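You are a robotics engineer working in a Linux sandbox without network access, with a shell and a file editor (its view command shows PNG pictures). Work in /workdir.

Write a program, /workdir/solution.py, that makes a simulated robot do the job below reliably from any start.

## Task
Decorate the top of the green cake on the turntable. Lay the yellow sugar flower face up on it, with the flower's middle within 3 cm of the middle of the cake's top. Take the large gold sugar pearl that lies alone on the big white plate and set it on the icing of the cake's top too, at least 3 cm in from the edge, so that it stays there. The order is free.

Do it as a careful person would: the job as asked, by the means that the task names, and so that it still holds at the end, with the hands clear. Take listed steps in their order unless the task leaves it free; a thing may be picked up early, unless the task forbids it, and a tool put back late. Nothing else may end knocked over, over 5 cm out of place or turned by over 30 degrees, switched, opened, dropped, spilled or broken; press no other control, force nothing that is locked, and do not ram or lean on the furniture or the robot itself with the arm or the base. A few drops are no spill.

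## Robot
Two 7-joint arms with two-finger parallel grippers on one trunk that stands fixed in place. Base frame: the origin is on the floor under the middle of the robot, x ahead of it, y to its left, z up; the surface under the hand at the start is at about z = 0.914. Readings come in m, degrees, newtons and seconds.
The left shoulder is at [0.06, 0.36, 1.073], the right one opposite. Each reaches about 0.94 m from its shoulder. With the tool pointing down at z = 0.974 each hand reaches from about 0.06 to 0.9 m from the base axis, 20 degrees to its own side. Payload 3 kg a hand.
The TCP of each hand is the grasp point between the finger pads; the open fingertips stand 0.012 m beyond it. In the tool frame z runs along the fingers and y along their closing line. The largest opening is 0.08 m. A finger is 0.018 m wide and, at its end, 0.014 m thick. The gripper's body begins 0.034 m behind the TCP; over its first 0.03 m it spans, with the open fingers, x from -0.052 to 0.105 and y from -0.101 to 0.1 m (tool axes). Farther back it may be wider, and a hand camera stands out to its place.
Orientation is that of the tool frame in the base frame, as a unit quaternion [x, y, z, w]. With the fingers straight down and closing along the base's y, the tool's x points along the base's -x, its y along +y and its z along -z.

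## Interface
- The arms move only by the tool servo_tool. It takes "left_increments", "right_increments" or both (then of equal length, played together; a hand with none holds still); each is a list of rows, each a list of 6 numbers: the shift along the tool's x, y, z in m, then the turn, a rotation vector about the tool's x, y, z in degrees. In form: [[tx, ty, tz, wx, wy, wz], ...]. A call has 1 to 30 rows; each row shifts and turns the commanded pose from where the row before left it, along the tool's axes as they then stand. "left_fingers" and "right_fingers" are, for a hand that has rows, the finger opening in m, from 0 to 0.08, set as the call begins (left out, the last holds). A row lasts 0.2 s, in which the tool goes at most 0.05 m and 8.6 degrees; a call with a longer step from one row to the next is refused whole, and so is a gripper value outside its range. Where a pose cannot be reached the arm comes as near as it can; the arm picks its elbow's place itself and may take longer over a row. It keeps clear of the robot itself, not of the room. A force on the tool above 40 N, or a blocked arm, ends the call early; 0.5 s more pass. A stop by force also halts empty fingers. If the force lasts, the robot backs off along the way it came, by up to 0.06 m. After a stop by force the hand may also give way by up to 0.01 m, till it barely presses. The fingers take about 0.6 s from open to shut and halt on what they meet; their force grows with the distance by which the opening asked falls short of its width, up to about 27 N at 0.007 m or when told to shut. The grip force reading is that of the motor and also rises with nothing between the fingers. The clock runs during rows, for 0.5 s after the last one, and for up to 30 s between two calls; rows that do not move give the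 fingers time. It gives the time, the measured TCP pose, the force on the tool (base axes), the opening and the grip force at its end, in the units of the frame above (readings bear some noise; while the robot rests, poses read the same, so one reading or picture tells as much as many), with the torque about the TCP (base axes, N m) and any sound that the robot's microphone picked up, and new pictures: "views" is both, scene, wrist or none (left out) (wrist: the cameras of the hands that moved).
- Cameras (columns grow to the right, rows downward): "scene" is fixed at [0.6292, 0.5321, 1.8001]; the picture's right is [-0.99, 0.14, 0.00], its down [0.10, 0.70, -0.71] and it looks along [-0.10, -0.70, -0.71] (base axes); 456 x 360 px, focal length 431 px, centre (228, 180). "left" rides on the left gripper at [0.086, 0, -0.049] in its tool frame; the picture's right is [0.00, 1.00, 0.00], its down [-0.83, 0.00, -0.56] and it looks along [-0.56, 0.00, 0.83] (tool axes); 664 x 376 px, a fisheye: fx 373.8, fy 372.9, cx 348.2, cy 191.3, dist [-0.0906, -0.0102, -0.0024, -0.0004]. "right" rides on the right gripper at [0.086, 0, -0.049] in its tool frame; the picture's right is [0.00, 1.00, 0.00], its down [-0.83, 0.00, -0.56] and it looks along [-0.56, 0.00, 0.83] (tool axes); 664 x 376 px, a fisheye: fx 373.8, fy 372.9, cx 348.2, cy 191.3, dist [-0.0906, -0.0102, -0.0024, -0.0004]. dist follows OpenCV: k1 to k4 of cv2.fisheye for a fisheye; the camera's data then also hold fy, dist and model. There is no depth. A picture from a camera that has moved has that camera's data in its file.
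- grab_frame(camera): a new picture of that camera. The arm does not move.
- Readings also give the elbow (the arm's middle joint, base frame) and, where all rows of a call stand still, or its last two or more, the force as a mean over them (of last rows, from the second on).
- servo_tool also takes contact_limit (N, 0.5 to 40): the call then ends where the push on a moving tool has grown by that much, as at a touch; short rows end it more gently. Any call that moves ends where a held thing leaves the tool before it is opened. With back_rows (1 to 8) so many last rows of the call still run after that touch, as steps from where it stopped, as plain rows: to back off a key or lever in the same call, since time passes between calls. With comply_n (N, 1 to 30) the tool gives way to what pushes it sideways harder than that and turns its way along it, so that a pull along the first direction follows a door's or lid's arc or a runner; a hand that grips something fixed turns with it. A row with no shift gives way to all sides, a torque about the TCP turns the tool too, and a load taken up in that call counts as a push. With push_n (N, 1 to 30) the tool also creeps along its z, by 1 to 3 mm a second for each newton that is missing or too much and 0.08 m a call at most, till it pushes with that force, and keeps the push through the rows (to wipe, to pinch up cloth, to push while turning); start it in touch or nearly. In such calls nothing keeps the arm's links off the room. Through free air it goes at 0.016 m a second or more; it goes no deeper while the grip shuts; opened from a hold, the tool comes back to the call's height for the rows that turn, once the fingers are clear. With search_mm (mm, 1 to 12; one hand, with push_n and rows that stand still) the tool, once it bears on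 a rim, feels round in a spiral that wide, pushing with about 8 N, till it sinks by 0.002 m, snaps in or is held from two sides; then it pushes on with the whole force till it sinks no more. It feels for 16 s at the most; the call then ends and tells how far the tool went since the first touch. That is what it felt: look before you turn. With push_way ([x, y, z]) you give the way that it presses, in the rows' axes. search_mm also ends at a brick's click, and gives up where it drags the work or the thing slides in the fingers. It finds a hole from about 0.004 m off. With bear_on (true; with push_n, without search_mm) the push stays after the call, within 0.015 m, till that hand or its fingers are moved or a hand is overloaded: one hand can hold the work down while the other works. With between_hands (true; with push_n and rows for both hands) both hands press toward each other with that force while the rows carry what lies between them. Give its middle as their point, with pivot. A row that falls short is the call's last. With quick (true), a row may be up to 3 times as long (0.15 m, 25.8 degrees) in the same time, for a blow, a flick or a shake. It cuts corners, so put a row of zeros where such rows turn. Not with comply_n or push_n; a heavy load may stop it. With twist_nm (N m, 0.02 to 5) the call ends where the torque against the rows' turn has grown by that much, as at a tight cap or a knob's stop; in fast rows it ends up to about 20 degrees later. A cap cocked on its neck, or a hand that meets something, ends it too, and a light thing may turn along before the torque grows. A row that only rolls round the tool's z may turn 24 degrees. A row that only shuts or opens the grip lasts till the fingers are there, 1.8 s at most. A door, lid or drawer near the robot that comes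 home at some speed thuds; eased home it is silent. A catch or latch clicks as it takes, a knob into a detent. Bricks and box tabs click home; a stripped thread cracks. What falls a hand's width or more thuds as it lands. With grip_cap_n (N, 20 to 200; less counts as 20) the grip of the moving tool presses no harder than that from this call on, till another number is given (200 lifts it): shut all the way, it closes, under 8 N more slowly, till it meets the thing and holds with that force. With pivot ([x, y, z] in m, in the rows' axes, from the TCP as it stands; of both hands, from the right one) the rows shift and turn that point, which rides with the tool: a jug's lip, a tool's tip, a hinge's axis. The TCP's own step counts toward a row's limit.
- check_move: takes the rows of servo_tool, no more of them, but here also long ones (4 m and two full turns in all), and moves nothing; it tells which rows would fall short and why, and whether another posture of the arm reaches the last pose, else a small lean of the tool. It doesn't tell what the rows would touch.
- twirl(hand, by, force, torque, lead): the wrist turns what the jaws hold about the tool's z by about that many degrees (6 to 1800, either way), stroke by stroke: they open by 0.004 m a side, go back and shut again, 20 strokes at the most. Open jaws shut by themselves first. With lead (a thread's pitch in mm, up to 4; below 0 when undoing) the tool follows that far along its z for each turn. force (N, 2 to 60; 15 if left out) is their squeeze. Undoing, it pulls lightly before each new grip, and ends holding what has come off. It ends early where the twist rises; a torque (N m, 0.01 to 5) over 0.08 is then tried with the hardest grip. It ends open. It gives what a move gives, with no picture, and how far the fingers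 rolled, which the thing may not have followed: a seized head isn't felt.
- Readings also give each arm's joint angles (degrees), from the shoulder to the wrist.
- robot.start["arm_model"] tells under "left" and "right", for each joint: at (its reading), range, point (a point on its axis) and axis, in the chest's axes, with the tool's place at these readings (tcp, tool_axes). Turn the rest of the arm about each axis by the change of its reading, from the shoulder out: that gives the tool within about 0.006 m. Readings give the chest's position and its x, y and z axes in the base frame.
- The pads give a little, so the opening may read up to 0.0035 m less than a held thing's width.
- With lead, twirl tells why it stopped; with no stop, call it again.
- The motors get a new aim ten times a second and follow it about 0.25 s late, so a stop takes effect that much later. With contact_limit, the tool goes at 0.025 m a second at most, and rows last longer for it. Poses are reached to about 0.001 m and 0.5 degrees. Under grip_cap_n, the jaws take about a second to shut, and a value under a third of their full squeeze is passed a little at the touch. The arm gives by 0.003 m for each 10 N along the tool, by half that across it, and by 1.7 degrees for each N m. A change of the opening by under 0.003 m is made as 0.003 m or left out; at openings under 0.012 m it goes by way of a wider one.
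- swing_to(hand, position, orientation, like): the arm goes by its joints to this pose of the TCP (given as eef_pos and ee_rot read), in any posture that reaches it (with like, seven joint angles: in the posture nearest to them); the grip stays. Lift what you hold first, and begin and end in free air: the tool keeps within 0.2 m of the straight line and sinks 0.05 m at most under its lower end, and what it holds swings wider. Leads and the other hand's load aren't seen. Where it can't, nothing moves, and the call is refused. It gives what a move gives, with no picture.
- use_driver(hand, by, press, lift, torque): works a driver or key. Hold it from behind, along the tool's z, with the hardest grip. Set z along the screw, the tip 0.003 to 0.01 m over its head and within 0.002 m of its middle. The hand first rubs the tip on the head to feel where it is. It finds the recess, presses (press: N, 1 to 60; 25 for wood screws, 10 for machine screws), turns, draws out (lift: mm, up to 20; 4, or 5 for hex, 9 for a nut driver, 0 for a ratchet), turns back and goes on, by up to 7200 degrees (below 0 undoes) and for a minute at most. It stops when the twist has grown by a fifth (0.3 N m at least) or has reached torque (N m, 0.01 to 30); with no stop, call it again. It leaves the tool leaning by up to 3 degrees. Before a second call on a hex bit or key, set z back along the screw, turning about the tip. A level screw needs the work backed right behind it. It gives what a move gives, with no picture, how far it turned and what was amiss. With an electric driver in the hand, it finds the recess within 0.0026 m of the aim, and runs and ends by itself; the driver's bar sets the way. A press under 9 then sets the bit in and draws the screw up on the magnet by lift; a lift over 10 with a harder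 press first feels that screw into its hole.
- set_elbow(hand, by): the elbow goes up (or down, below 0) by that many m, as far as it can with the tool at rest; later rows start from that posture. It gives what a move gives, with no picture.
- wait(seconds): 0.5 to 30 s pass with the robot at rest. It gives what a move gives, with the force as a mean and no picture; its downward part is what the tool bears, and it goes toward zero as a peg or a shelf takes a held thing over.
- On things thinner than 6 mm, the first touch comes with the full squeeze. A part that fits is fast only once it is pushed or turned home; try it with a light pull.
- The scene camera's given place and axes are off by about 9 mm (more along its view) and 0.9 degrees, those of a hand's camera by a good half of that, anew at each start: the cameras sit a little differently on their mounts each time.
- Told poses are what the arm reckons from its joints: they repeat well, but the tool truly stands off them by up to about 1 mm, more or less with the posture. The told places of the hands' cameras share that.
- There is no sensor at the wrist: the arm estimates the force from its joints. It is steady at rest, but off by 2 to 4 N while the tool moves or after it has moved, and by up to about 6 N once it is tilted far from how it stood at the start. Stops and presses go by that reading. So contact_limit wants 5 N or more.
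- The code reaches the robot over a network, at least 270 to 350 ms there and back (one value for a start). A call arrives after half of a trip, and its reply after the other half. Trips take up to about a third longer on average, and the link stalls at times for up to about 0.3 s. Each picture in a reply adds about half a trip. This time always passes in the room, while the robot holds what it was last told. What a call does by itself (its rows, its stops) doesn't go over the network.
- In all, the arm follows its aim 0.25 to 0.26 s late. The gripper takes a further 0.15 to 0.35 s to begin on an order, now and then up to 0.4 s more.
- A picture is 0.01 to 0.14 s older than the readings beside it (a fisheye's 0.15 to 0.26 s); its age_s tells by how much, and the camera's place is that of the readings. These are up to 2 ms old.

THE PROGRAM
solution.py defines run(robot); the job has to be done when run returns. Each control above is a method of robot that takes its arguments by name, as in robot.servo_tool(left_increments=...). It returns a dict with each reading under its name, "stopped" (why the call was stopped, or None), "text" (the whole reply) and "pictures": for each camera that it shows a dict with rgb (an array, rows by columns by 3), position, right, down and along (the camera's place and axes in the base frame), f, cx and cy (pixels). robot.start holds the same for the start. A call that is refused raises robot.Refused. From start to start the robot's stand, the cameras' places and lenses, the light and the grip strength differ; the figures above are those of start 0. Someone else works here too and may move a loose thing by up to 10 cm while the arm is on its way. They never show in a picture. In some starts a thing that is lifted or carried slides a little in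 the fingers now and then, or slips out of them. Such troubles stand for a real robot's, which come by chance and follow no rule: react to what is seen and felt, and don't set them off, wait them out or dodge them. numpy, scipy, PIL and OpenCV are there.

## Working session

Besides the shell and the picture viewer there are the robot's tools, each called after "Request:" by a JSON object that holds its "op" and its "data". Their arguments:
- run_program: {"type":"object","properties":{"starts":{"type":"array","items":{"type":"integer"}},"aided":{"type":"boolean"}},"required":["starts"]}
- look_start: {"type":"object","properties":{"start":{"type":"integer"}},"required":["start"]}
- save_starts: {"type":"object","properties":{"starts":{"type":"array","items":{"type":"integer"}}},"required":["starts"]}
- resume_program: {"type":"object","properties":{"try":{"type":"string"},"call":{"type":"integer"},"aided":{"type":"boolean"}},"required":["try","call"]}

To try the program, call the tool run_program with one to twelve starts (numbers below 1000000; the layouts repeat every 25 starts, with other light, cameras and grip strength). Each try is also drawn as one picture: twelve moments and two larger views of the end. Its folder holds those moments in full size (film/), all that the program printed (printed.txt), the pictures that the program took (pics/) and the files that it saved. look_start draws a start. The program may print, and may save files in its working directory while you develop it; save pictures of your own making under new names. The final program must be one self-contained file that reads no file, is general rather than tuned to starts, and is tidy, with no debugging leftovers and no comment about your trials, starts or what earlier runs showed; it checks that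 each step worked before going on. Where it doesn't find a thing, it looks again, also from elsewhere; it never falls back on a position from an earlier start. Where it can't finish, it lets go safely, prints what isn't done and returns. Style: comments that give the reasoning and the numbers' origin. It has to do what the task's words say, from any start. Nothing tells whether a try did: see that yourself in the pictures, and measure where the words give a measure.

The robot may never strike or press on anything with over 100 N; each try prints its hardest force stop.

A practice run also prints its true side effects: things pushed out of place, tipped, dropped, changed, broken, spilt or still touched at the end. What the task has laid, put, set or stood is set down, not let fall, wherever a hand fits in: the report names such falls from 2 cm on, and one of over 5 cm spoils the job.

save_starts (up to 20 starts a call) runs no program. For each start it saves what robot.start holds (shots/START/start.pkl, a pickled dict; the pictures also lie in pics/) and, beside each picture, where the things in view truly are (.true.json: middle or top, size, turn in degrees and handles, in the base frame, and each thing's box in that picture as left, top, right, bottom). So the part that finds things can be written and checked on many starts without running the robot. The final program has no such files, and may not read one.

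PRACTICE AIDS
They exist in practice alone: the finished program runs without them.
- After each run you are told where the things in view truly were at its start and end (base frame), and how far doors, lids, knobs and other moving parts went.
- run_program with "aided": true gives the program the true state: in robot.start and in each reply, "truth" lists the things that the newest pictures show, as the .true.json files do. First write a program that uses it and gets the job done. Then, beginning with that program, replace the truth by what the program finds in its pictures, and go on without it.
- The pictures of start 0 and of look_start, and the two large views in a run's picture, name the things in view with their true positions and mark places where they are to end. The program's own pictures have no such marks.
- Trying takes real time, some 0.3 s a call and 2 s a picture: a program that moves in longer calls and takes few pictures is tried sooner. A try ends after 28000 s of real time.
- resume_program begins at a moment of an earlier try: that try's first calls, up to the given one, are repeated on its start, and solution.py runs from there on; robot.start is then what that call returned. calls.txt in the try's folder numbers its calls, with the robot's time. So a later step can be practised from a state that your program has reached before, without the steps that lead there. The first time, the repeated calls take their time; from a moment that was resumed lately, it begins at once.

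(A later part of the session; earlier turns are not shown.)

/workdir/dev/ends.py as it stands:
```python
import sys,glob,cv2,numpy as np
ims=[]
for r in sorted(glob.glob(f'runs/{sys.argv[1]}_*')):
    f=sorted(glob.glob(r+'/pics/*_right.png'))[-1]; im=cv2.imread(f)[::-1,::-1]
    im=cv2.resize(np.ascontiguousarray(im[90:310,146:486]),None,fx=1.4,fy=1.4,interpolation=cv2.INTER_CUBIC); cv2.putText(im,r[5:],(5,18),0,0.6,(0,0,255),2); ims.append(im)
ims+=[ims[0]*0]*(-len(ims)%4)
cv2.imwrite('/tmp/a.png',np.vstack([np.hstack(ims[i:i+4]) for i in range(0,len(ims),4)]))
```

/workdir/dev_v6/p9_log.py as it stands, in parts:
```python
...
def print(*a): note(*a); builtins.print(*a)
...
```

Request:
{"op": "run_program", "data": {"starts": [55,56,57,58,59,60,61,62,63,64,65,66]}}

```text
start 55: the program ran to its end; ended at 181 s after 144 calls; force stops 0; side effects: none; picture: runs/051_start55/film.png
truly, at the start (base frame, m): yellow sugar flower middle [0.49, -0.15, 0.918], turned -90.0 degrees; cake top top [0.785, -0.196, 1.197], turned -90.0 degrees; large gold pearl middle [0.46, 0.06, 0.927], turned -90.0 degrees; side plate middle [0.46, 0.06, 0.924], turned -90.0 degrees
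truly, at the end (base frame, m): yellow sugar flower middle [0.773, -0.201, 1.201], turned -126.0 degrees; cake top top [0.785, -0.196, 1.197], turned -90.0 degrees; large gold pearl middle [0.747, -0.157, 1.204], turned -126.0 degrees
truly, parts that move: wide black brush bristles turns from 0 (shut) to 55 (open) degrees: 0.4 at the start, 0.4 to 0.4 on the way, 0.4 at the end; turntable platter turns from 0 (shut) to 360 (open) degrees: 0 at the start, -0.1 to 0 on the way, -0.1 at the end; top tool cabinet drawer slides from 0 (shut) to 475 (open) mm: 0 at the start, 0 to 0 on the way, 0 at the end; fine red brush bristles turns from 0 (shut) to 55 (open) degrees: 0.3 at the start, 0.3 to 0.3 on the way, 0.3 at the end; wooden paint brush bristles turns from 0 (shut) to 55 (open) degrees: 0.3 at the start, 0.3 to 0.3 on the way, 0.3 at the end; third wall cupboard cupboard door turns from 0 (shut) to 94 (open) degrees: 0 at the start, 0 to 0 on the way, 0 at the end
Setback: the flower is no longer where it was.
Done: the flower and the pearl lie on the cake.

start 56: the program ran to its end; ended at 170 s after 134 calls; force stops 0; side effects: none; picture: runs/051_start56/film.png
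truly, at the start (base frame, m): yellow sugar flower middle [0.54, -0.1, 0.918], turned -90.0 degrees; cake top top [0.835, -0.147, 1.197], turned -90.0 degrees; large gold pearl middle [0.51, 0.11, 0.927], turned -90.0 degrees; green cake middle [0.835, -0.147, 1.122], turned -90.0 degrees
truly, at the end (base frame, m): yellow sugar flower middle [0.823, -0.149, 1.201], turned -126.0 degrees; cake top top [0.835, -0.147, 1.197], turned -90.0 degrees; green cake middle [0.835, -0.147, 1.122], turned -90.0 degrees
truly, parts that move: wide black brush bristles turns from 0 (shut) to 55 (open) degrees: 0.4 at the start, 0.4 to 0.4 on the way, 0.4 at the end; turntable platter turns from 0 (shut) to 360 (open) degrees: 0 at the start, 0 to 0.2 on the way, 0.2 at the end; wooden paint brush bristles turns from 0 (shut) to 55 (open) degrees: 0.3 at the start, 0.3 to 0.3 on the way, 0.3 at the end; top tool cabinet drawer slides from 0 (shut) to 475 (open) mm: 0 at the start, 0 to 0 on the way, 0 at the end; fine red brush bristles turns from 0 (shut) to 55 (open) degrees: 0.3 at the start, 0.3 to 0.3 on the way, 0.3 at the end; third wall cupboard cupboard door turns from 0 (shut) to 94 (open) degrees: 0 at the start, 0 to 0 on the way, 0 at the end
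Done: the flower and the pearl lie on the cake.

start 57: the program ran to its end; ended at 180 s after 146 calls; force stops 0; side effects: none; picture: runs/051_start57/film.png
truly, at the start (base frame, m): yellow sugar flower middle [0.49, -0.1, 0.918], turned -90.0 degrees; cake top top [0.785, -0.146, 1.197], turned -90.0 degrees
truly, at the end (base frame, m): yellow sugar flower middle [0.773, -0.15, 1.201], turned -126.0 degrees; cake top top [0.785, -0.146, 1.197], turned -90.0 degrees; large gold pearl middle [0.745, -0.106, 1.204], turned -129.0 degrees; top tool cabinet drawer middle [0.502, 0.485, 0.779], slid to 0.0 (shut 0.0, open 0.475)
truly, parts that move: top tool cabinet drawer slides from 0 (shut) to 475 (open) mm: 0 at the start, 0 to 0 on the way, 0 at the end; wide black brush bristles turns from 0 (shut) to 55 (open) degrees: 0.4 at the start, 0.4 to 0.4 on the way, 0.4 at the end; turntable platter turns from 0 (shut) to 360 (open) degrees: 0 at the start, 0 to 0.3 on the way, 0.2 at the end; wooden paint brush bristles turns from 0 (shut) to 55 (open) degrees: 0.3 at the start, 0.3 to 0.3 on the way, 0.3 at the end; fine red brush bristles turns from 0 (shut) to 55 (open) degrees: 0.3 at the start, 0.3 to 0.3 on the way, 0.3 at the end; third wall cupboard cupboard door turns from 0 (shut) to 94 (open) degrees: 0 at the start, 0 to 0 on the way, 0 at the end
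Setback: the flower is no longer where it was.
Done: the flower and the pearl lie on the cake.

start 58: the program ran to its end; ended at 175 s after 135 calls; force stops 0; side effects: none; picture: runs/051_start58/film.png
truly, at the start (base frame, m): yellow sugar flower middle [0.49, -0.1, 0.918], turned -90.0 degrees; cake top top [0.785, -0.147, 1.197], turned -90.0 degrees
truly, at the end (base frame, m): yellow sugar flower middle [0.774, -0.152, 1.201], turned -126.0 degrees; cake top top [0.785, -0.147, 1.197], turned -90.0 degrees; large gold pearl middle [0.748, -0.108, 1.204], turned -130.0 degrees; top tool cabinet drawer middle [0.502, 0.485, 0.779], slid to 0.0 (shut 0.0, open 0.475)
truly, parts that move: top tool cabinet drawer slides from 0 (shut) to 475 (open) mm: 0 at the start, 0 to 0 on the way, 0 at the end; wide black brush bristles turns from 0 (shut) to 55 (open) degrees: 0.4 at the start, 0.4 to 0.4 on the way, 0.4 at the end; wooden paint brush bristles turns from 0 (shut) to 55 (open) degrees: 0.3 at the start, 0.3 to 0.3 on the way, 0.3 at the end; turntable platter turns from 0 (shut) to 360 (open) degrees: 0 at the start, -0.1 to 0.2 on the way, 0.1 at the end; fine red brush bristles turns from 0 (shut) to 55 (open) degrees: 0.3 at the start, 0.3 to 0.3 on the way, 0.3 at the end; third wall cupboard cupboard door turns from 0 (shut) to 94 (open) degrees: 0 at the start, 0 to 0 on the way, 0 at the end
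Done: the flower and the pearl lie on the cake.

start 59: the program ran to its end; ended at 186 s after 144 calls; force stops 0; side effects: none; picture: runs/051_start59/film.png
truly, at the start (base frame, m): yellow sugar flower middle [0.54, -0.1, 0.918], turned -90.0 degrees; cake top top [0.835, -0.147, 1.197], turned -90.0 degrees; large gold pearl middle [0.51, 0.11, 0.927], turned -90.0 degrees
truly, at the end (base frame, m): yellow sugar flower middle [0.823, -0.15, 1.201], turned -161.0 degrees; cake top top [0.835, -0.147, 1.197], turned -90.0 degrees
truly, parts that move: wide black brush bristles turns from 0 (shut) to 55 (open) degrees: 0.4 at the start, 0.4 to 0.4 on the way, 0.4 at the end; turntable platter turns from 0 (shut) to 360 (open) degrees: 0 at the start, 0 to 0.4 on the way, 0.4 at the end; wooden paint brush bristles turns from 0 (shut) to 55 (open) degrees: 0.3 at the start, 0.3 to 0.3 on the way, 0.3 at the end; top tool cabinet drawer slides from 0 (shut) to 475 (open) mm: 0 at the start, 0 to 0 on the way, 0 at the end; fine red brush bristles turns from 0 (shut) to 55 (open) degrees: 0.3 at the start, 0.3 to 0.3 on the way, 0.3 at the end; third wall cupboard cupboard door turns from 0 (shut) to 94 (open) degrees: 0 at the start, 0 to 0 on the way, 0 at the end; left base cupboard door turns from 0 (shut) to 108 (open) degrees: 0 at the start, 0 to 0 on the way, 0 at the end
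Setback: the flower is no longer where it was.
Done: the flower and the pearl lie on the cake.

start 60: the program ran to its end; ended at 240 s after 186 calls; force stops 0; side effects: none; picture: runs/051_start60/film.png
truly, at the start (base frame, m): yellow sugar flower middle [0.54, -0.15, 0.918], turned -90.0 degrees; cake top top [0.835, -0.196, 1.197], turned -90.0 degrees; large gold pearl middle [0.51, 0.06, 0.927], turned -90.0 degrees
truly, at the end (base frame, m): yellow sugar flower middle [0.823, -0.202, 1.201], turned -91.0 degrees; cake top top [0.836, -0.197, 1.197], turned -92.0 degrees
truly, parts that move: wide black brush bristles turns from 0 (shut) to 55 (open) degrees: 0.4 at the start, 0.4 to 0.4 on the way, 0.4 at the end; turntable platter turns from 0 (shut) to 360 (open) degrees: 0 at the start, -2.2 to 0.3 on the way, -2.2 at the end; wooden paint brush bristles turns from 0 (shut) to 55 (open) degrees: 0.3 at the start, 0.3 to 0.3 on the way, 0.3 at the end; top tool cabinet drawer slides from 0 (shut) to 475 (open) mm: 0 at the start, 0 to 0 on the way, 0 at the end; fine red brush bristles turns from 0 (shut) to 55 (open) degrees: 0.3 at the start, 0.3 to 0.3 on the way, 0.3 at the end; third wall cupboard cupboard door turns from 0 (shut) to 94 (open) degrees: 0 at the start, 0 to 0 on the way, 0 at the end
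Setback: a move was cut short (stopped in row 10 (right hand): the held thing left the tool; the commanded pose is now the measured one).
Setback: the flower is no longer where it was.
Done: the flower and the pearl lie on the cake.

start 61: the program ran to its end; ended at 180 s after 134 calls; force stops 0; side effects: none; picture: runs/051_start61/film.png
truly, at the start (base frame, m): yellow sugar flower middle [0.49, -0.15, 0.918], turned -90.0 degrees; cake top top [0.785, -0.196, 1.197], turned -90.0 degrees; large gold pearl middle [0.46, 0.06, 0.927], turned -90.0 degrees
truly, at the end (base frame, m): yellow sugar flower middle [0.773, -0.2, 1.201], turned -91.0 degrees; cake top top [0.785, -0.196, 1.197], turned -90.0 degrees; large gold pearl middle [0.747, -0.157, 1.204], turned -126.0 degrees
truly, parts that move: wide black brush bristles turns from 0 (shut) to 55 (open) degrees: 0.4 at the start, 0.4 to 0.4 on the way, 0.4 at the end; turntable platter turns from 0 (shut) to 360 (open) degrees: 0 at the start, 0 to 0.3 on the way, 0.2 at the end; wooden paint brush bristles turns from 0 (shut) to 55 (open) degrees: 0.3 at the start, 0.3 to 0.3 on the way, 0.3 at the end; top tool cabinet drawer slides from 0 (shut) to 475 (open) mm: 0 at the start, 0 to 0 on the way, 0 at the end; fine red brush bristles turns from 0 (shut) to 55 (open) degrees: 0.3 at the start, 0.3 to 0.3 on the way, 0.3 at the end; third wall cupboard cupboard door turns from 0 (shut) to 94 (open) degrees: 0 at the start, 0 to 0 on the way, 0 at the end
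Done: the flower and the pearl lie on the cake.

start 62: the program ran to its end; ended at 178 s after 137 calls; force stops 0; side effects: none; picture: runs/051_start62/film.png
truly, at the start (base frame, m): yellow sugar flower middle [0.49, -0.1, 0.918], turned -90.0 degrees; cake top top [0.785, -0.146, 1.197], turned -90.0 degrees
truly, at the end (base frame, m): yellow sugar flower middle [0.774, -0.15, 1.201], turned -126.0 degrees; cake top top [0.785, -0.146, 1.197], turned -90.0 degrees; large gold pearl middle [0.747, -0.107, 1.204], turned -130.0 degrees; top tool cabinet drawer middle [0.502, 0.485, 0.779], slid to 0.0 (shut 0.0, open 0.475)
truly, parts that move: top tool cabinet drawer slides from 0 (shut) to 475 (open) mm: 0 at the start, 0 to 0 on the way, 0 at the end; wide black brush bristles turns from 0 (shut) to 55 (open) degrees: 0.4 at the start, 0.4 to 0.4 on the way, 0.4 at the end; turntable platter turns from 0 (shut) to 360 (open) degrees: 0 at the start, 0 to 0.3 on the way, 0.3 at the end; wooden paint brush bristles turns from 0 (shut) to 55 (open) degrees: 0.3 at the start, 0.3 to 0.3 on the way, 0.3 at the end; fine red brush bristles turns from 0 (shut) to 55 (open) degrees: 0.3 at the start, 0.3 to 0.3 on the way, 0.3 at the end; third wall cupboard cupboard door turns from 0 (shut) to 94 (open) degrees: 0 at the start, 0 to 0 on the way, 0 at the end
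Done: the flower and the pearl lie on the cake.

start 63: the program ran to its end; ended at 174 s after 134 calls; force stops 0; side effects: none; picture: runs/051_start63/film.png
truly, at the start (base frame, m): yellow sugar flower middle [0.49, -0.1, 0.918], turned -90.0 degrees; cake top top [0.785, -0.146, 1.197], turned -90.0 degrees; large gold pearl middle [0.46, 0.11, 0.927], turned -90.0 degrees
truly, at the end (base frame, m): yellow sugar flower middle [0.774, -0.151, 1.201], turned -126.0 degrees; cake top top [0.785, -0.146, 1.197], turned -90.0 degrees; large gold pearl middle [0.746, -0.106, 1.204], turned -129.0 degrees; top tool cabinet drawer middle [0.502, 0.485, 0.779], slid to 0.0 (shut 0.0, open 0.475)
truly, parts that move: top tool cabinet drawer slides from 0 (shut) to 475 (open) mm: 0 at the start, 0 to 0 on the way, 0 at the end; wide black brush bristles turns from 0 (shut) to 55 (open) degrees: 0.4 at the start, 0.4 to 0.4 on the way, 0.4 at the end; turntable platter turns from 0 (shut) to 360 (open) degrees: 0 at the start, -0.1 to 0.3 on the way, 0.3 at the end; fine red brush bristles turns from 0 (shut) to 55 (open) degrees: 0.3 at the start, 0.3 to 0.3 on the way, 0.3 at the end; wooden paint brush bristles turns from 0 (shut) to 55 (open) degrees: 0.3 at the start, 0.3 to 0.3 on the way, 0.3 at the end; third wall cupboard cupboard door turns from 0 (shut) to 94 (open) degrees: 0 at the start, 0 to 0 on the way, 0 at the end
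Done: the flower and the pearl lie on the cake.

start 64: the program ran to its end; ended at 179 s after 136 calls; force stops 0; side effects: none; picture: runs/051_start64/film.png
truly, at the start (base frame, m): yellow sugar flower middle [0.49, -0.1, 0.918], turned -90.0 degrees; cake top top [0.785, -0.147, 1.197], turned -90.0 degrees; large gold pearl middle [0.46, 0.11, 0.927], turned -90.0 degrees; green cake middle [0.785, -0.147, 1.122], turned -90.0 degrees
truly, at the end (base frame, m): yellow sugar flower middle [0.774, -0.152, 1.201], turned -127.0 degrees; cake top top [0.785, -0.147, 1.197], turned -90.0 degrees; top tool cabinet drawer middle [0.502, 0.485, 0.779], slid to 0.0 (shut 0.0, open 0.475); green cake middle [0.785, -0.147, 1.122], turned -90.0 degrees
truly, parts that move: top tool cabinet drawer slides from 0 (shut) to 475 (open) mm: 0 at the start, 0 to 0 on the way, 0 at the end; wide black brush bristles turns from 0 (shut) to 55 (open) degrees: 0.4 at the start, 0.4 to 0.4 on the way, 0.4 at the end; turntable platter turns from 0 (shut) to 360 (open) degrees: 0 at the start, -0.4 to 0.4 on the way, 0.3 at the end; wooden paint brush bristles turns from 0 (shut) to 55 (open) degrees: 0.3 at the start, 0.3 to 0.3 on the way, 0.3 at the end; fine red brush bristles turns from 0 (shut) to 55 (open) degrees: 0.3 at the start, 0.3 to 0.3 on the way, 0.3 at the end; third wall cupboard cupboard door turns from 0 (shut) to 94 (open) degrees: 0 at the start, 0 to 0 on the way, 0 at the end
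Done: the flower and the pearl lie on the cake.

start 65: the program ran to its end; ended at 166 s after 130 calls; force stops 0; side effects: none; picture: runs/051_start65/film.png
truly, at the start (base frame, m): yellow sugar flower middle [0.49, -0.1, 0.918], turned -90.0 degrees; cake top top [0.785, -0.146, 1.197], turned -90.0 degrees; large gold pearl middle [0.46, 0.11, 0.927], turned -90.0 degrees
truly, at the end (base frame, m): yellow sugar flower middle [0.773, -0.15, 1.201], turned -126.0 degrees; cake top top [0.785, -0.146, 1.197], turned -90.0 degrees; large gold pearl middle [0.746, -0.106, 1.204], turned -130.0 degrees; top tool cabinet drawer middle [0.502, 0.485, 0.779], slid to 0.0 (shut 0.0, open 0.475)
truly, parts that move: top tool cabinet drawer slides from 0 (shut) to 475 (open) mm: 0 at the start, 0 to 0 on the way, 0 at the end; wide black brush bristles turns from 0 (shut) to 55 (open) degrees: 0.4 at the start, 0.4 to 0.4 on the way, 0.4 at the end; turntable platter turns from 0 (shut) to 360 (open) degrees: 0 at the start, 0 to 0 on the way, -0 at the end; wooden paint brush bristles turns from 0 (shut) to 55 (open) degrees: 0.3 at the start, 0.3 to 0.3 on the way, 0.3 at the end; fine red brush bristles turns from 0 (shut) to 55 (open) degrees: 0.3 at the start, 0.3 to 0.3 on the way, 0.3 at the end; third wall cupboard cupboard door turns from 0 (shut) to 94 (open) degrees: 0 at the start, 0 to 0 on the way, 0 at the end
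Done: the flower and the pearl lie on the cake.

start 66: the program ran to its end; ended at 193 s after 150 calls; force stops 0; side effects: none; picture: runs/051_start66/film.png
truly, at the start (base frame, m): yellow sugar flower middle [0.49, -0.1, 0.918], turned -90.0 degrees; cake top top [0.785, -0.147, 1.197], turned -90.0 degrees; large gold pearl middle [0.46, 0.11, 0.927], turned -90.0 degrees
truly, at the end (base frame, m): yellow sugar flower middle [0.771, -0.15, 1.201], turned -126.0 degrees; cake top top [0.785, -0.147, 1.197], turned -90.0 degrees; large gold pearl middle [0.744, -0.108, 1.204], turned -129.0 degrees; top tool cabinet drawer middle [0.502, 0.485, 0.779], slid to 0.0 (shut 0.0, open 0.475)
truly, parts that move: top tool cabinet drawer slides from 0 (shut) to 475 (open) mm: 0 at the start, 0 to 0 on the way, 0 at the end; wide black brush bristles turns from 0 (shut) to 55 (open) degrees: 0.4 at the start, 0.4 to 0.4 on the way, 0.4 at the end; wooden paint brush bristles turns from 0 (shut) to 55 (open) degrees: 0.3 at the start, 0.3 to 0.3 on the way, 0.3 at the end; turntable platter turns from 0 (shut) to 360 (open) degrees: 0 at the start, -0.1 to 0.5 on the way, 0.4 at the end; fine red brush bristles turns from 0 (shut) to 55 (open) degrees: 0.3 at the start, 0.3 to 0.3 on the way, 0.3 at the end; third wall cupboard cupboard door turns from 0 (shut) to 94 (open) degrees: 0 at the start, 0 to 0 on the way, 0 at the end; left base cupboard door turns from 0 (shut) to 108 (open) degrees: 0 at the start, 0 to 0 on the way, 0 at the end
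Setback: the flower is no longer where it was.
Done: the flower and the pearl lie on the cake.
```

```bash
cd /workdir && python3 dev/ends.py 051; cat dev/story.py | head -40; cat runs/051_start60/printed.txt; ls runs/051_start60/pics/*.png | wc -l
```

```text
import sys,glob,re
for r in sorted(glob.glob(f'runs/{sys.argv[1]}_*/log.txt')):
    L=open(r).read().split('\n'); out=[]; seen=False
    for l in L:
        m=re.search(r'TRUTH (yel|lar).*?\(\[(.*?)\], (.*?), (.*?)\)',l)
        if m and seen and eval(m[2])[2]<1.207 and not(1.09<eval(m[2])[2]<1.15): out.append(f"{m[1][0]}({m[2].replace(' ','').replace('0.','.')}t{m[4]})")
        if l.startswith('cake'): seen=True
        if l.startswith('DROP'): out.append('DROP'+l[5])
        if l.startswith('pinch'): out.append('P%.0f:%.1f'%(1000*float(l.split()[2]),sum(eval(l[l.index('['):]))/4))
        if l.startswith('Setback'): out.append('<'+l[9:52].replace('the ','')+'>')
        if l.startswith('in_place'): out.append('@'+l.split(']')[1].split()[0])
        if 'stopped in' in l and not l.startswith('Setback'): out.append('!'+l[l.index('hand):')+6:][:22])
        if l.startswith(('Done','Not done')): out.append(l[:20])
    o=[]
    for x in out:
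        if not o or o[-1]!=x: o.append(x)
    print(r[9:-8],*o)
Setback: a move was cut short (stopped in row 10 (right hand): the held thing left the tool; the commanded pose is now the measured one).
Setback: the flower is no longer where it was.
Done: the flower and the pearl lie on the cake.
33
```

View /tmp/a.png

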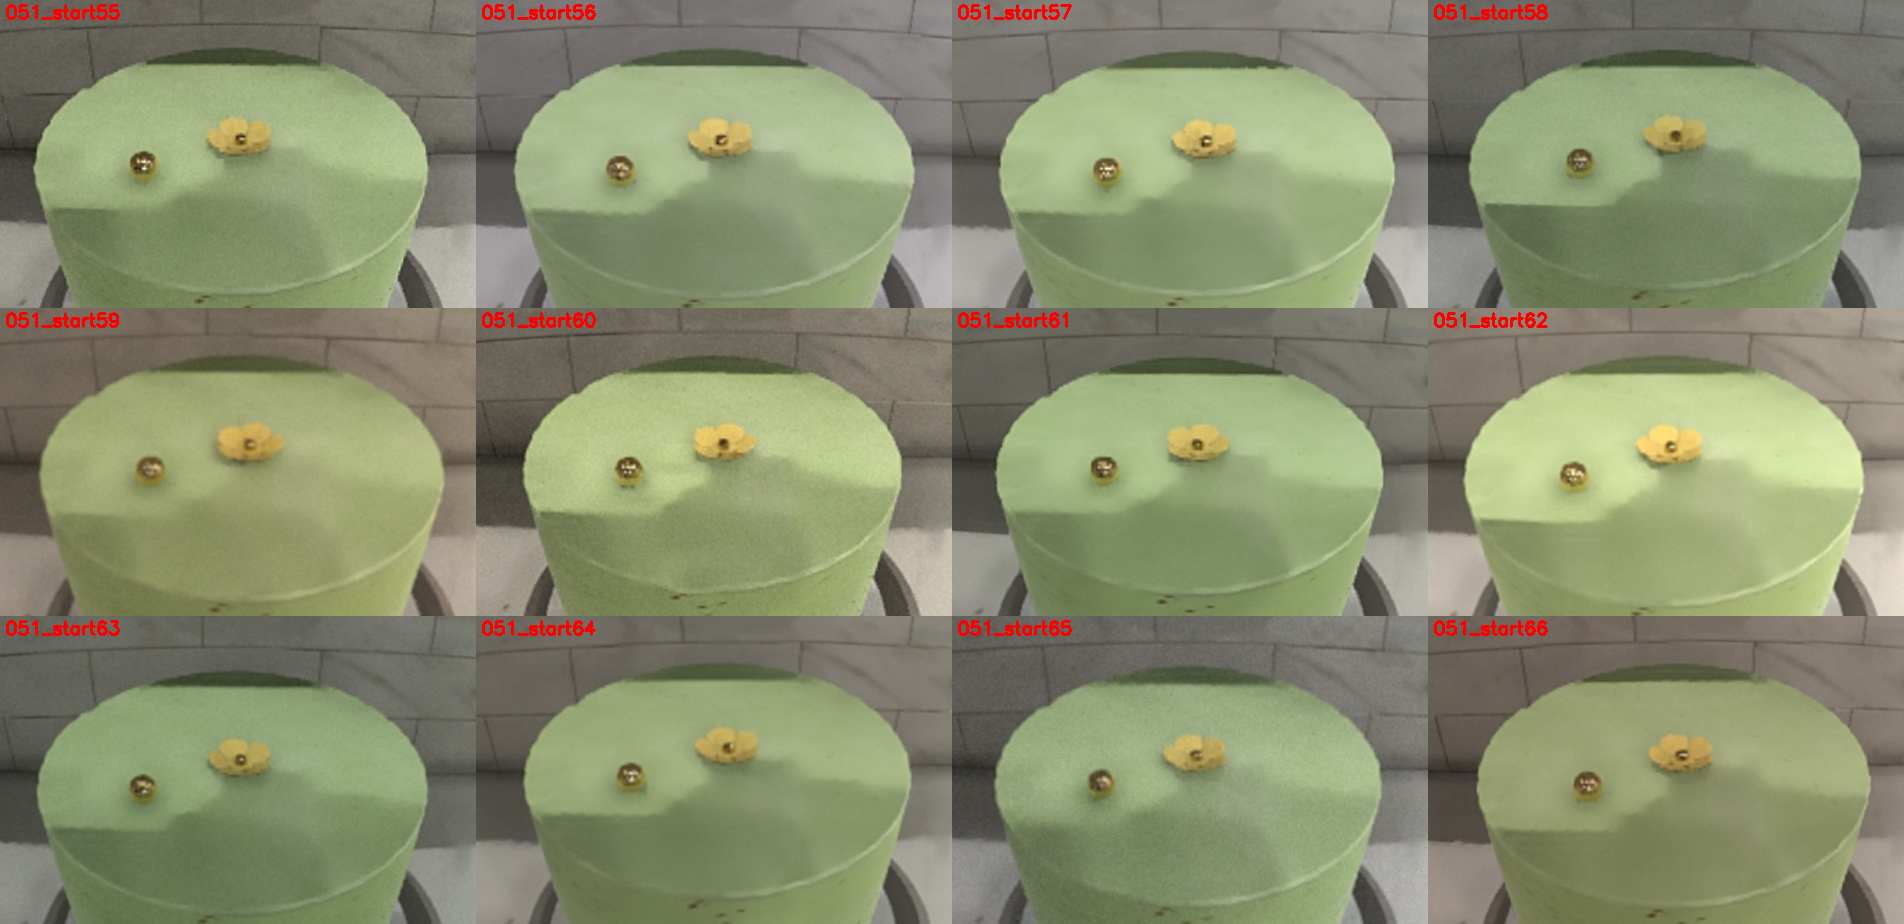

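View /workdir/runs/051_start60/film.png

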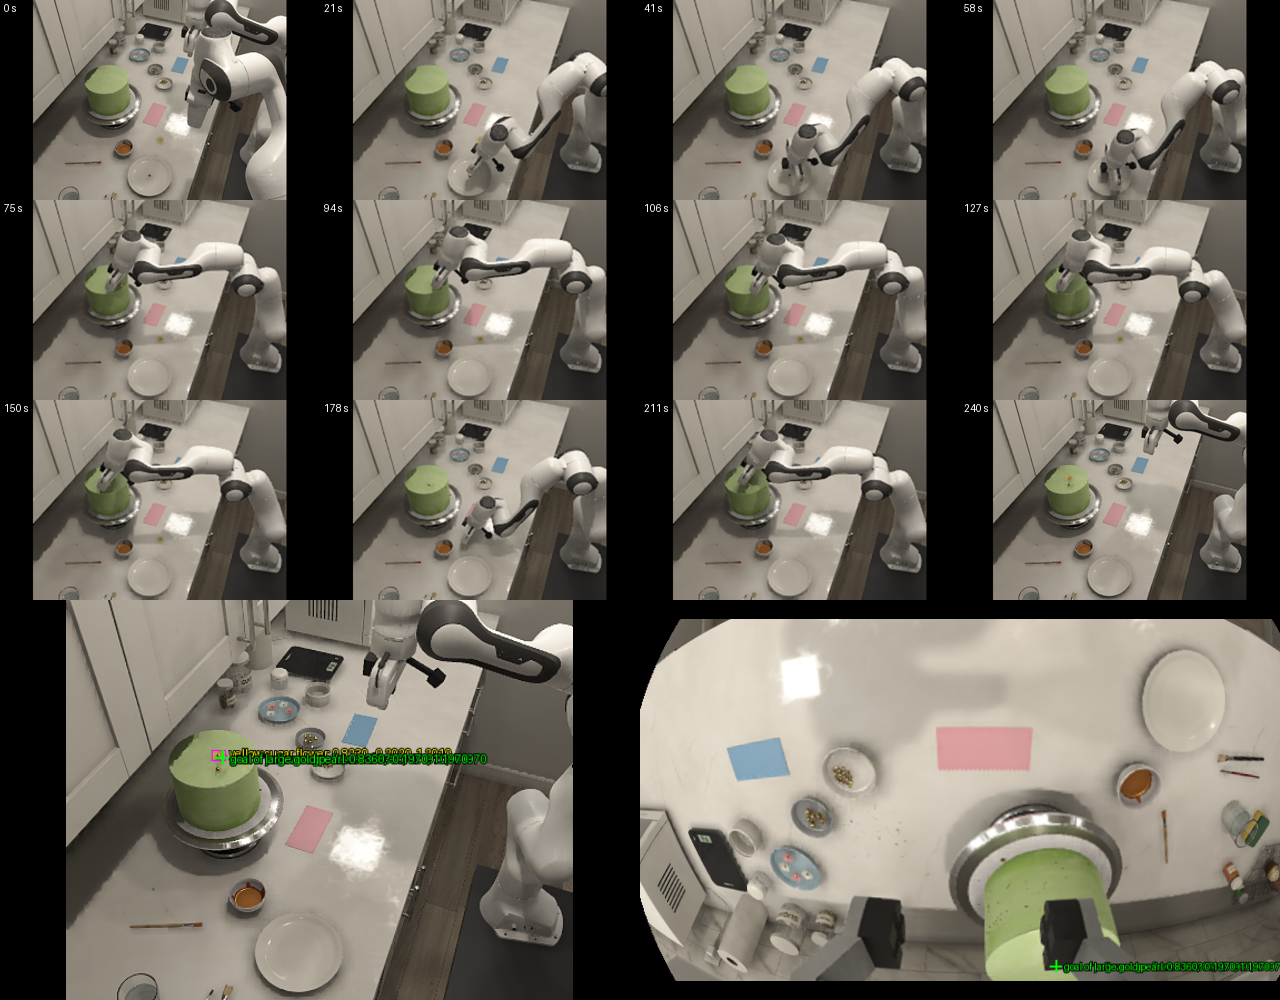

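```bash
cd /workdir && python3 - <<'E'
import glob,cv2,numpy as np
fs=sorted(glob.glob('runs/051_start60/pics/*_right.png'))[11:23]
ims=[]
for f in fs:
    im=cv2.imread(f); im=cv2.resize(im,(498,282)); cv2.putText(im,f[-13:-4],(5,18),0,0.6,(0,0,255),2); ims.append(im)
while len(ims)%4: ims.append(np.zeros_like(ims[0]))
cv2.imwrite('/tmp/b.png',np.vstack([np.hstack(ims[i:i+4]) for i in range(0,len(ims),4)]))
E
python3 - <<'E'
import numpy as np
fl={55:((.773,-.201),(.785,-.196)),56:((.823,-.149),(.835,-.147)),57:((.773,-.15),(.785,-.146)),58:((.774,-.152),(.785,-.147)),59:((.823,-.15),(.835,-.147)),60:((.823,-.202),(.836,-.197)),61:((.773,-.2),(.785,-.196)),62:((.774,-.15),(.785,-.146)),63:((.774,-.151),(.785,-.146)),64:((.774,-.152),(.785,-.147)),65:((.773,-.15),(.785,-.146)),66:((.771,-.15),(.785,-.147))}
pe={55:(.747,-.157),57:(.745,-.106),58:(.748,-.108),61:(.747,-.157),62:(.747,-.107),63:(.746,-.106),65:(.746,-.106),66:(.744,-.108)}
print('flower',[round(100*np.hypot(*np.subtract(*v)),1) for v in fl.values()])
print('pearl',[round(100*np.hypot(*np.subtract(v,fl[k][1])),1) for k,v in pe.items()])
E
grep -c "no longer" runs/034_*/printed.txt runs/051_*/printed.txt | grep -v ":0"; grep -h Setback runs/034_*/printed.txt runs/051_*/printed.txt | sort | uniq -c; cmp solution.py final_v2.py && echo final
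```

```text
flower [np.float64(1.3), np.float64(1.2), np.float64(1.3), np.float64(1.2), np.float64(1.2), np.float64(1.4), np.float64(1.3), np.float64(1.2), np.float64(1.2), np.float64(1.2), np.float64(1.3), np.float64(1.4)]
pearl [np.float64(5.4), np.float64(5.7), np.float64(5.4), np.float64(5.4), np.float64(5.4), np.float64(5.6), np.float64(5.6), np.float64(5.7)]
runs/034_start44/printed.txt:1
runs/034_start45/printed.txt:1
runs/034_start46/printed.txt:1
runs/034_start47/printed.txt:1
runs/051_start55/printed.txt:1
runs/051_start57/printed.txt:1
runs/051_start59/printed.txt:1
runs/051_start60/printed.txt:1
runs/051_start66/printed.txt:1
      1 Setback: a move was cut short (stopped in row 10 (right hand): the held thing left the tool; the commanded pose is now the measured one).
      9 Setback: the flower is no longer where it was.
final
```

View /tmp/b.png

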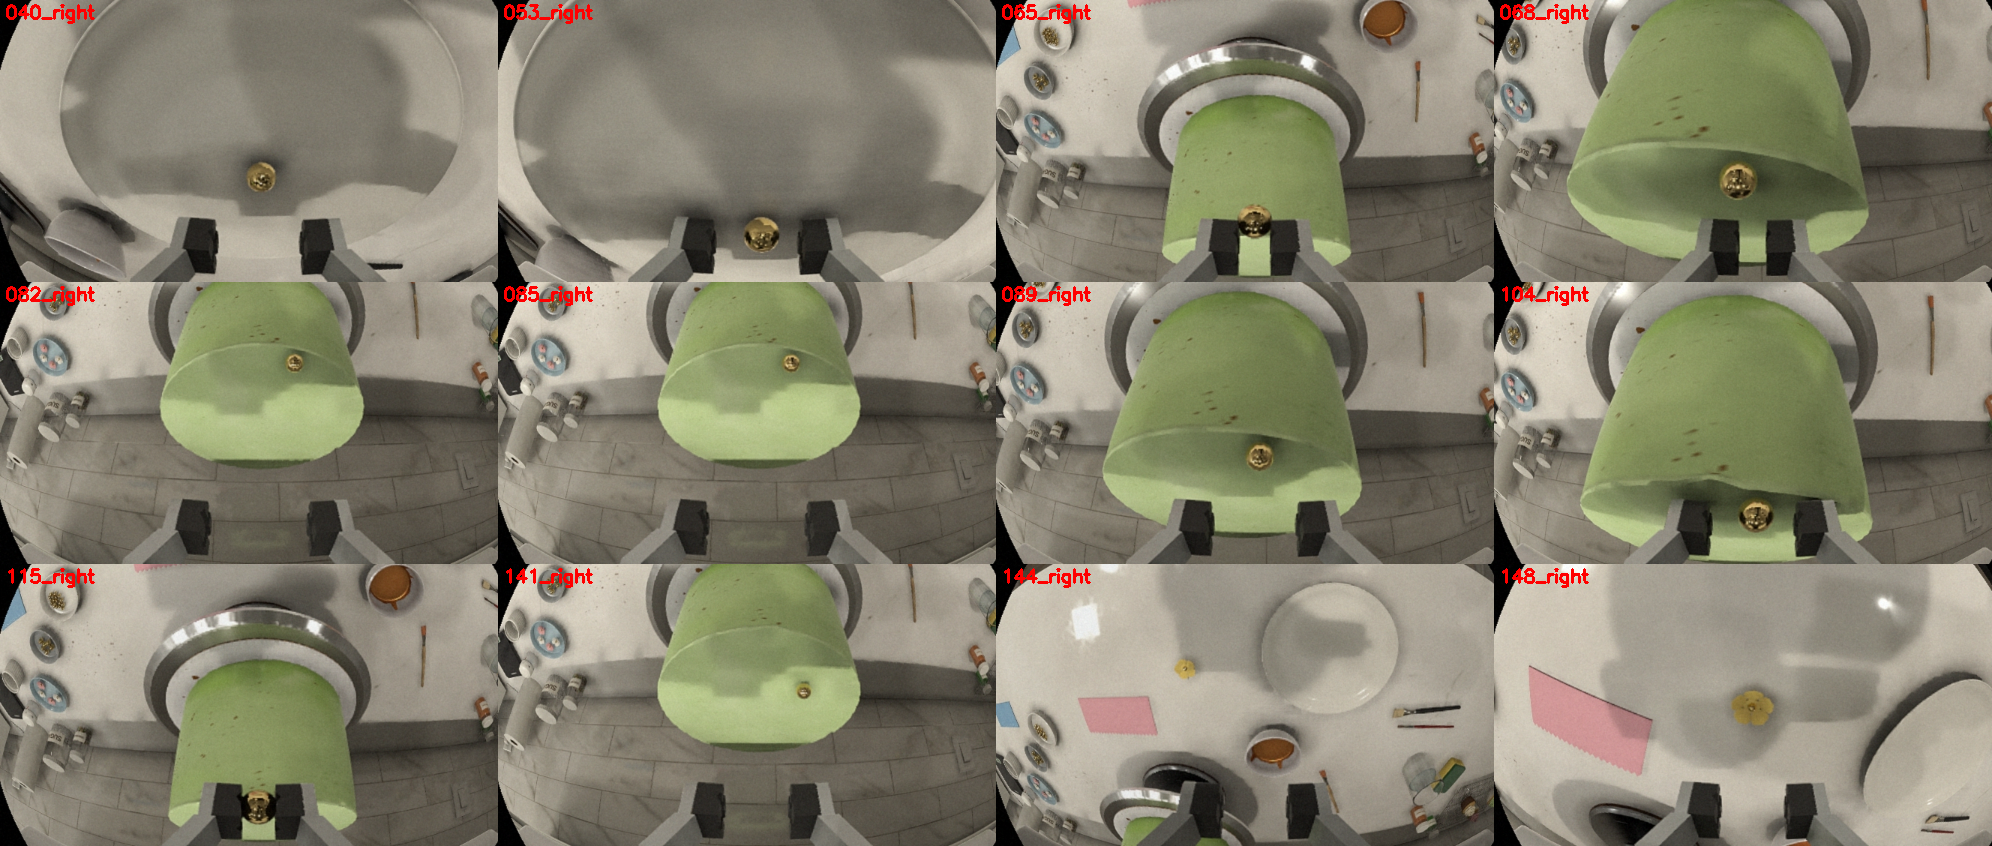

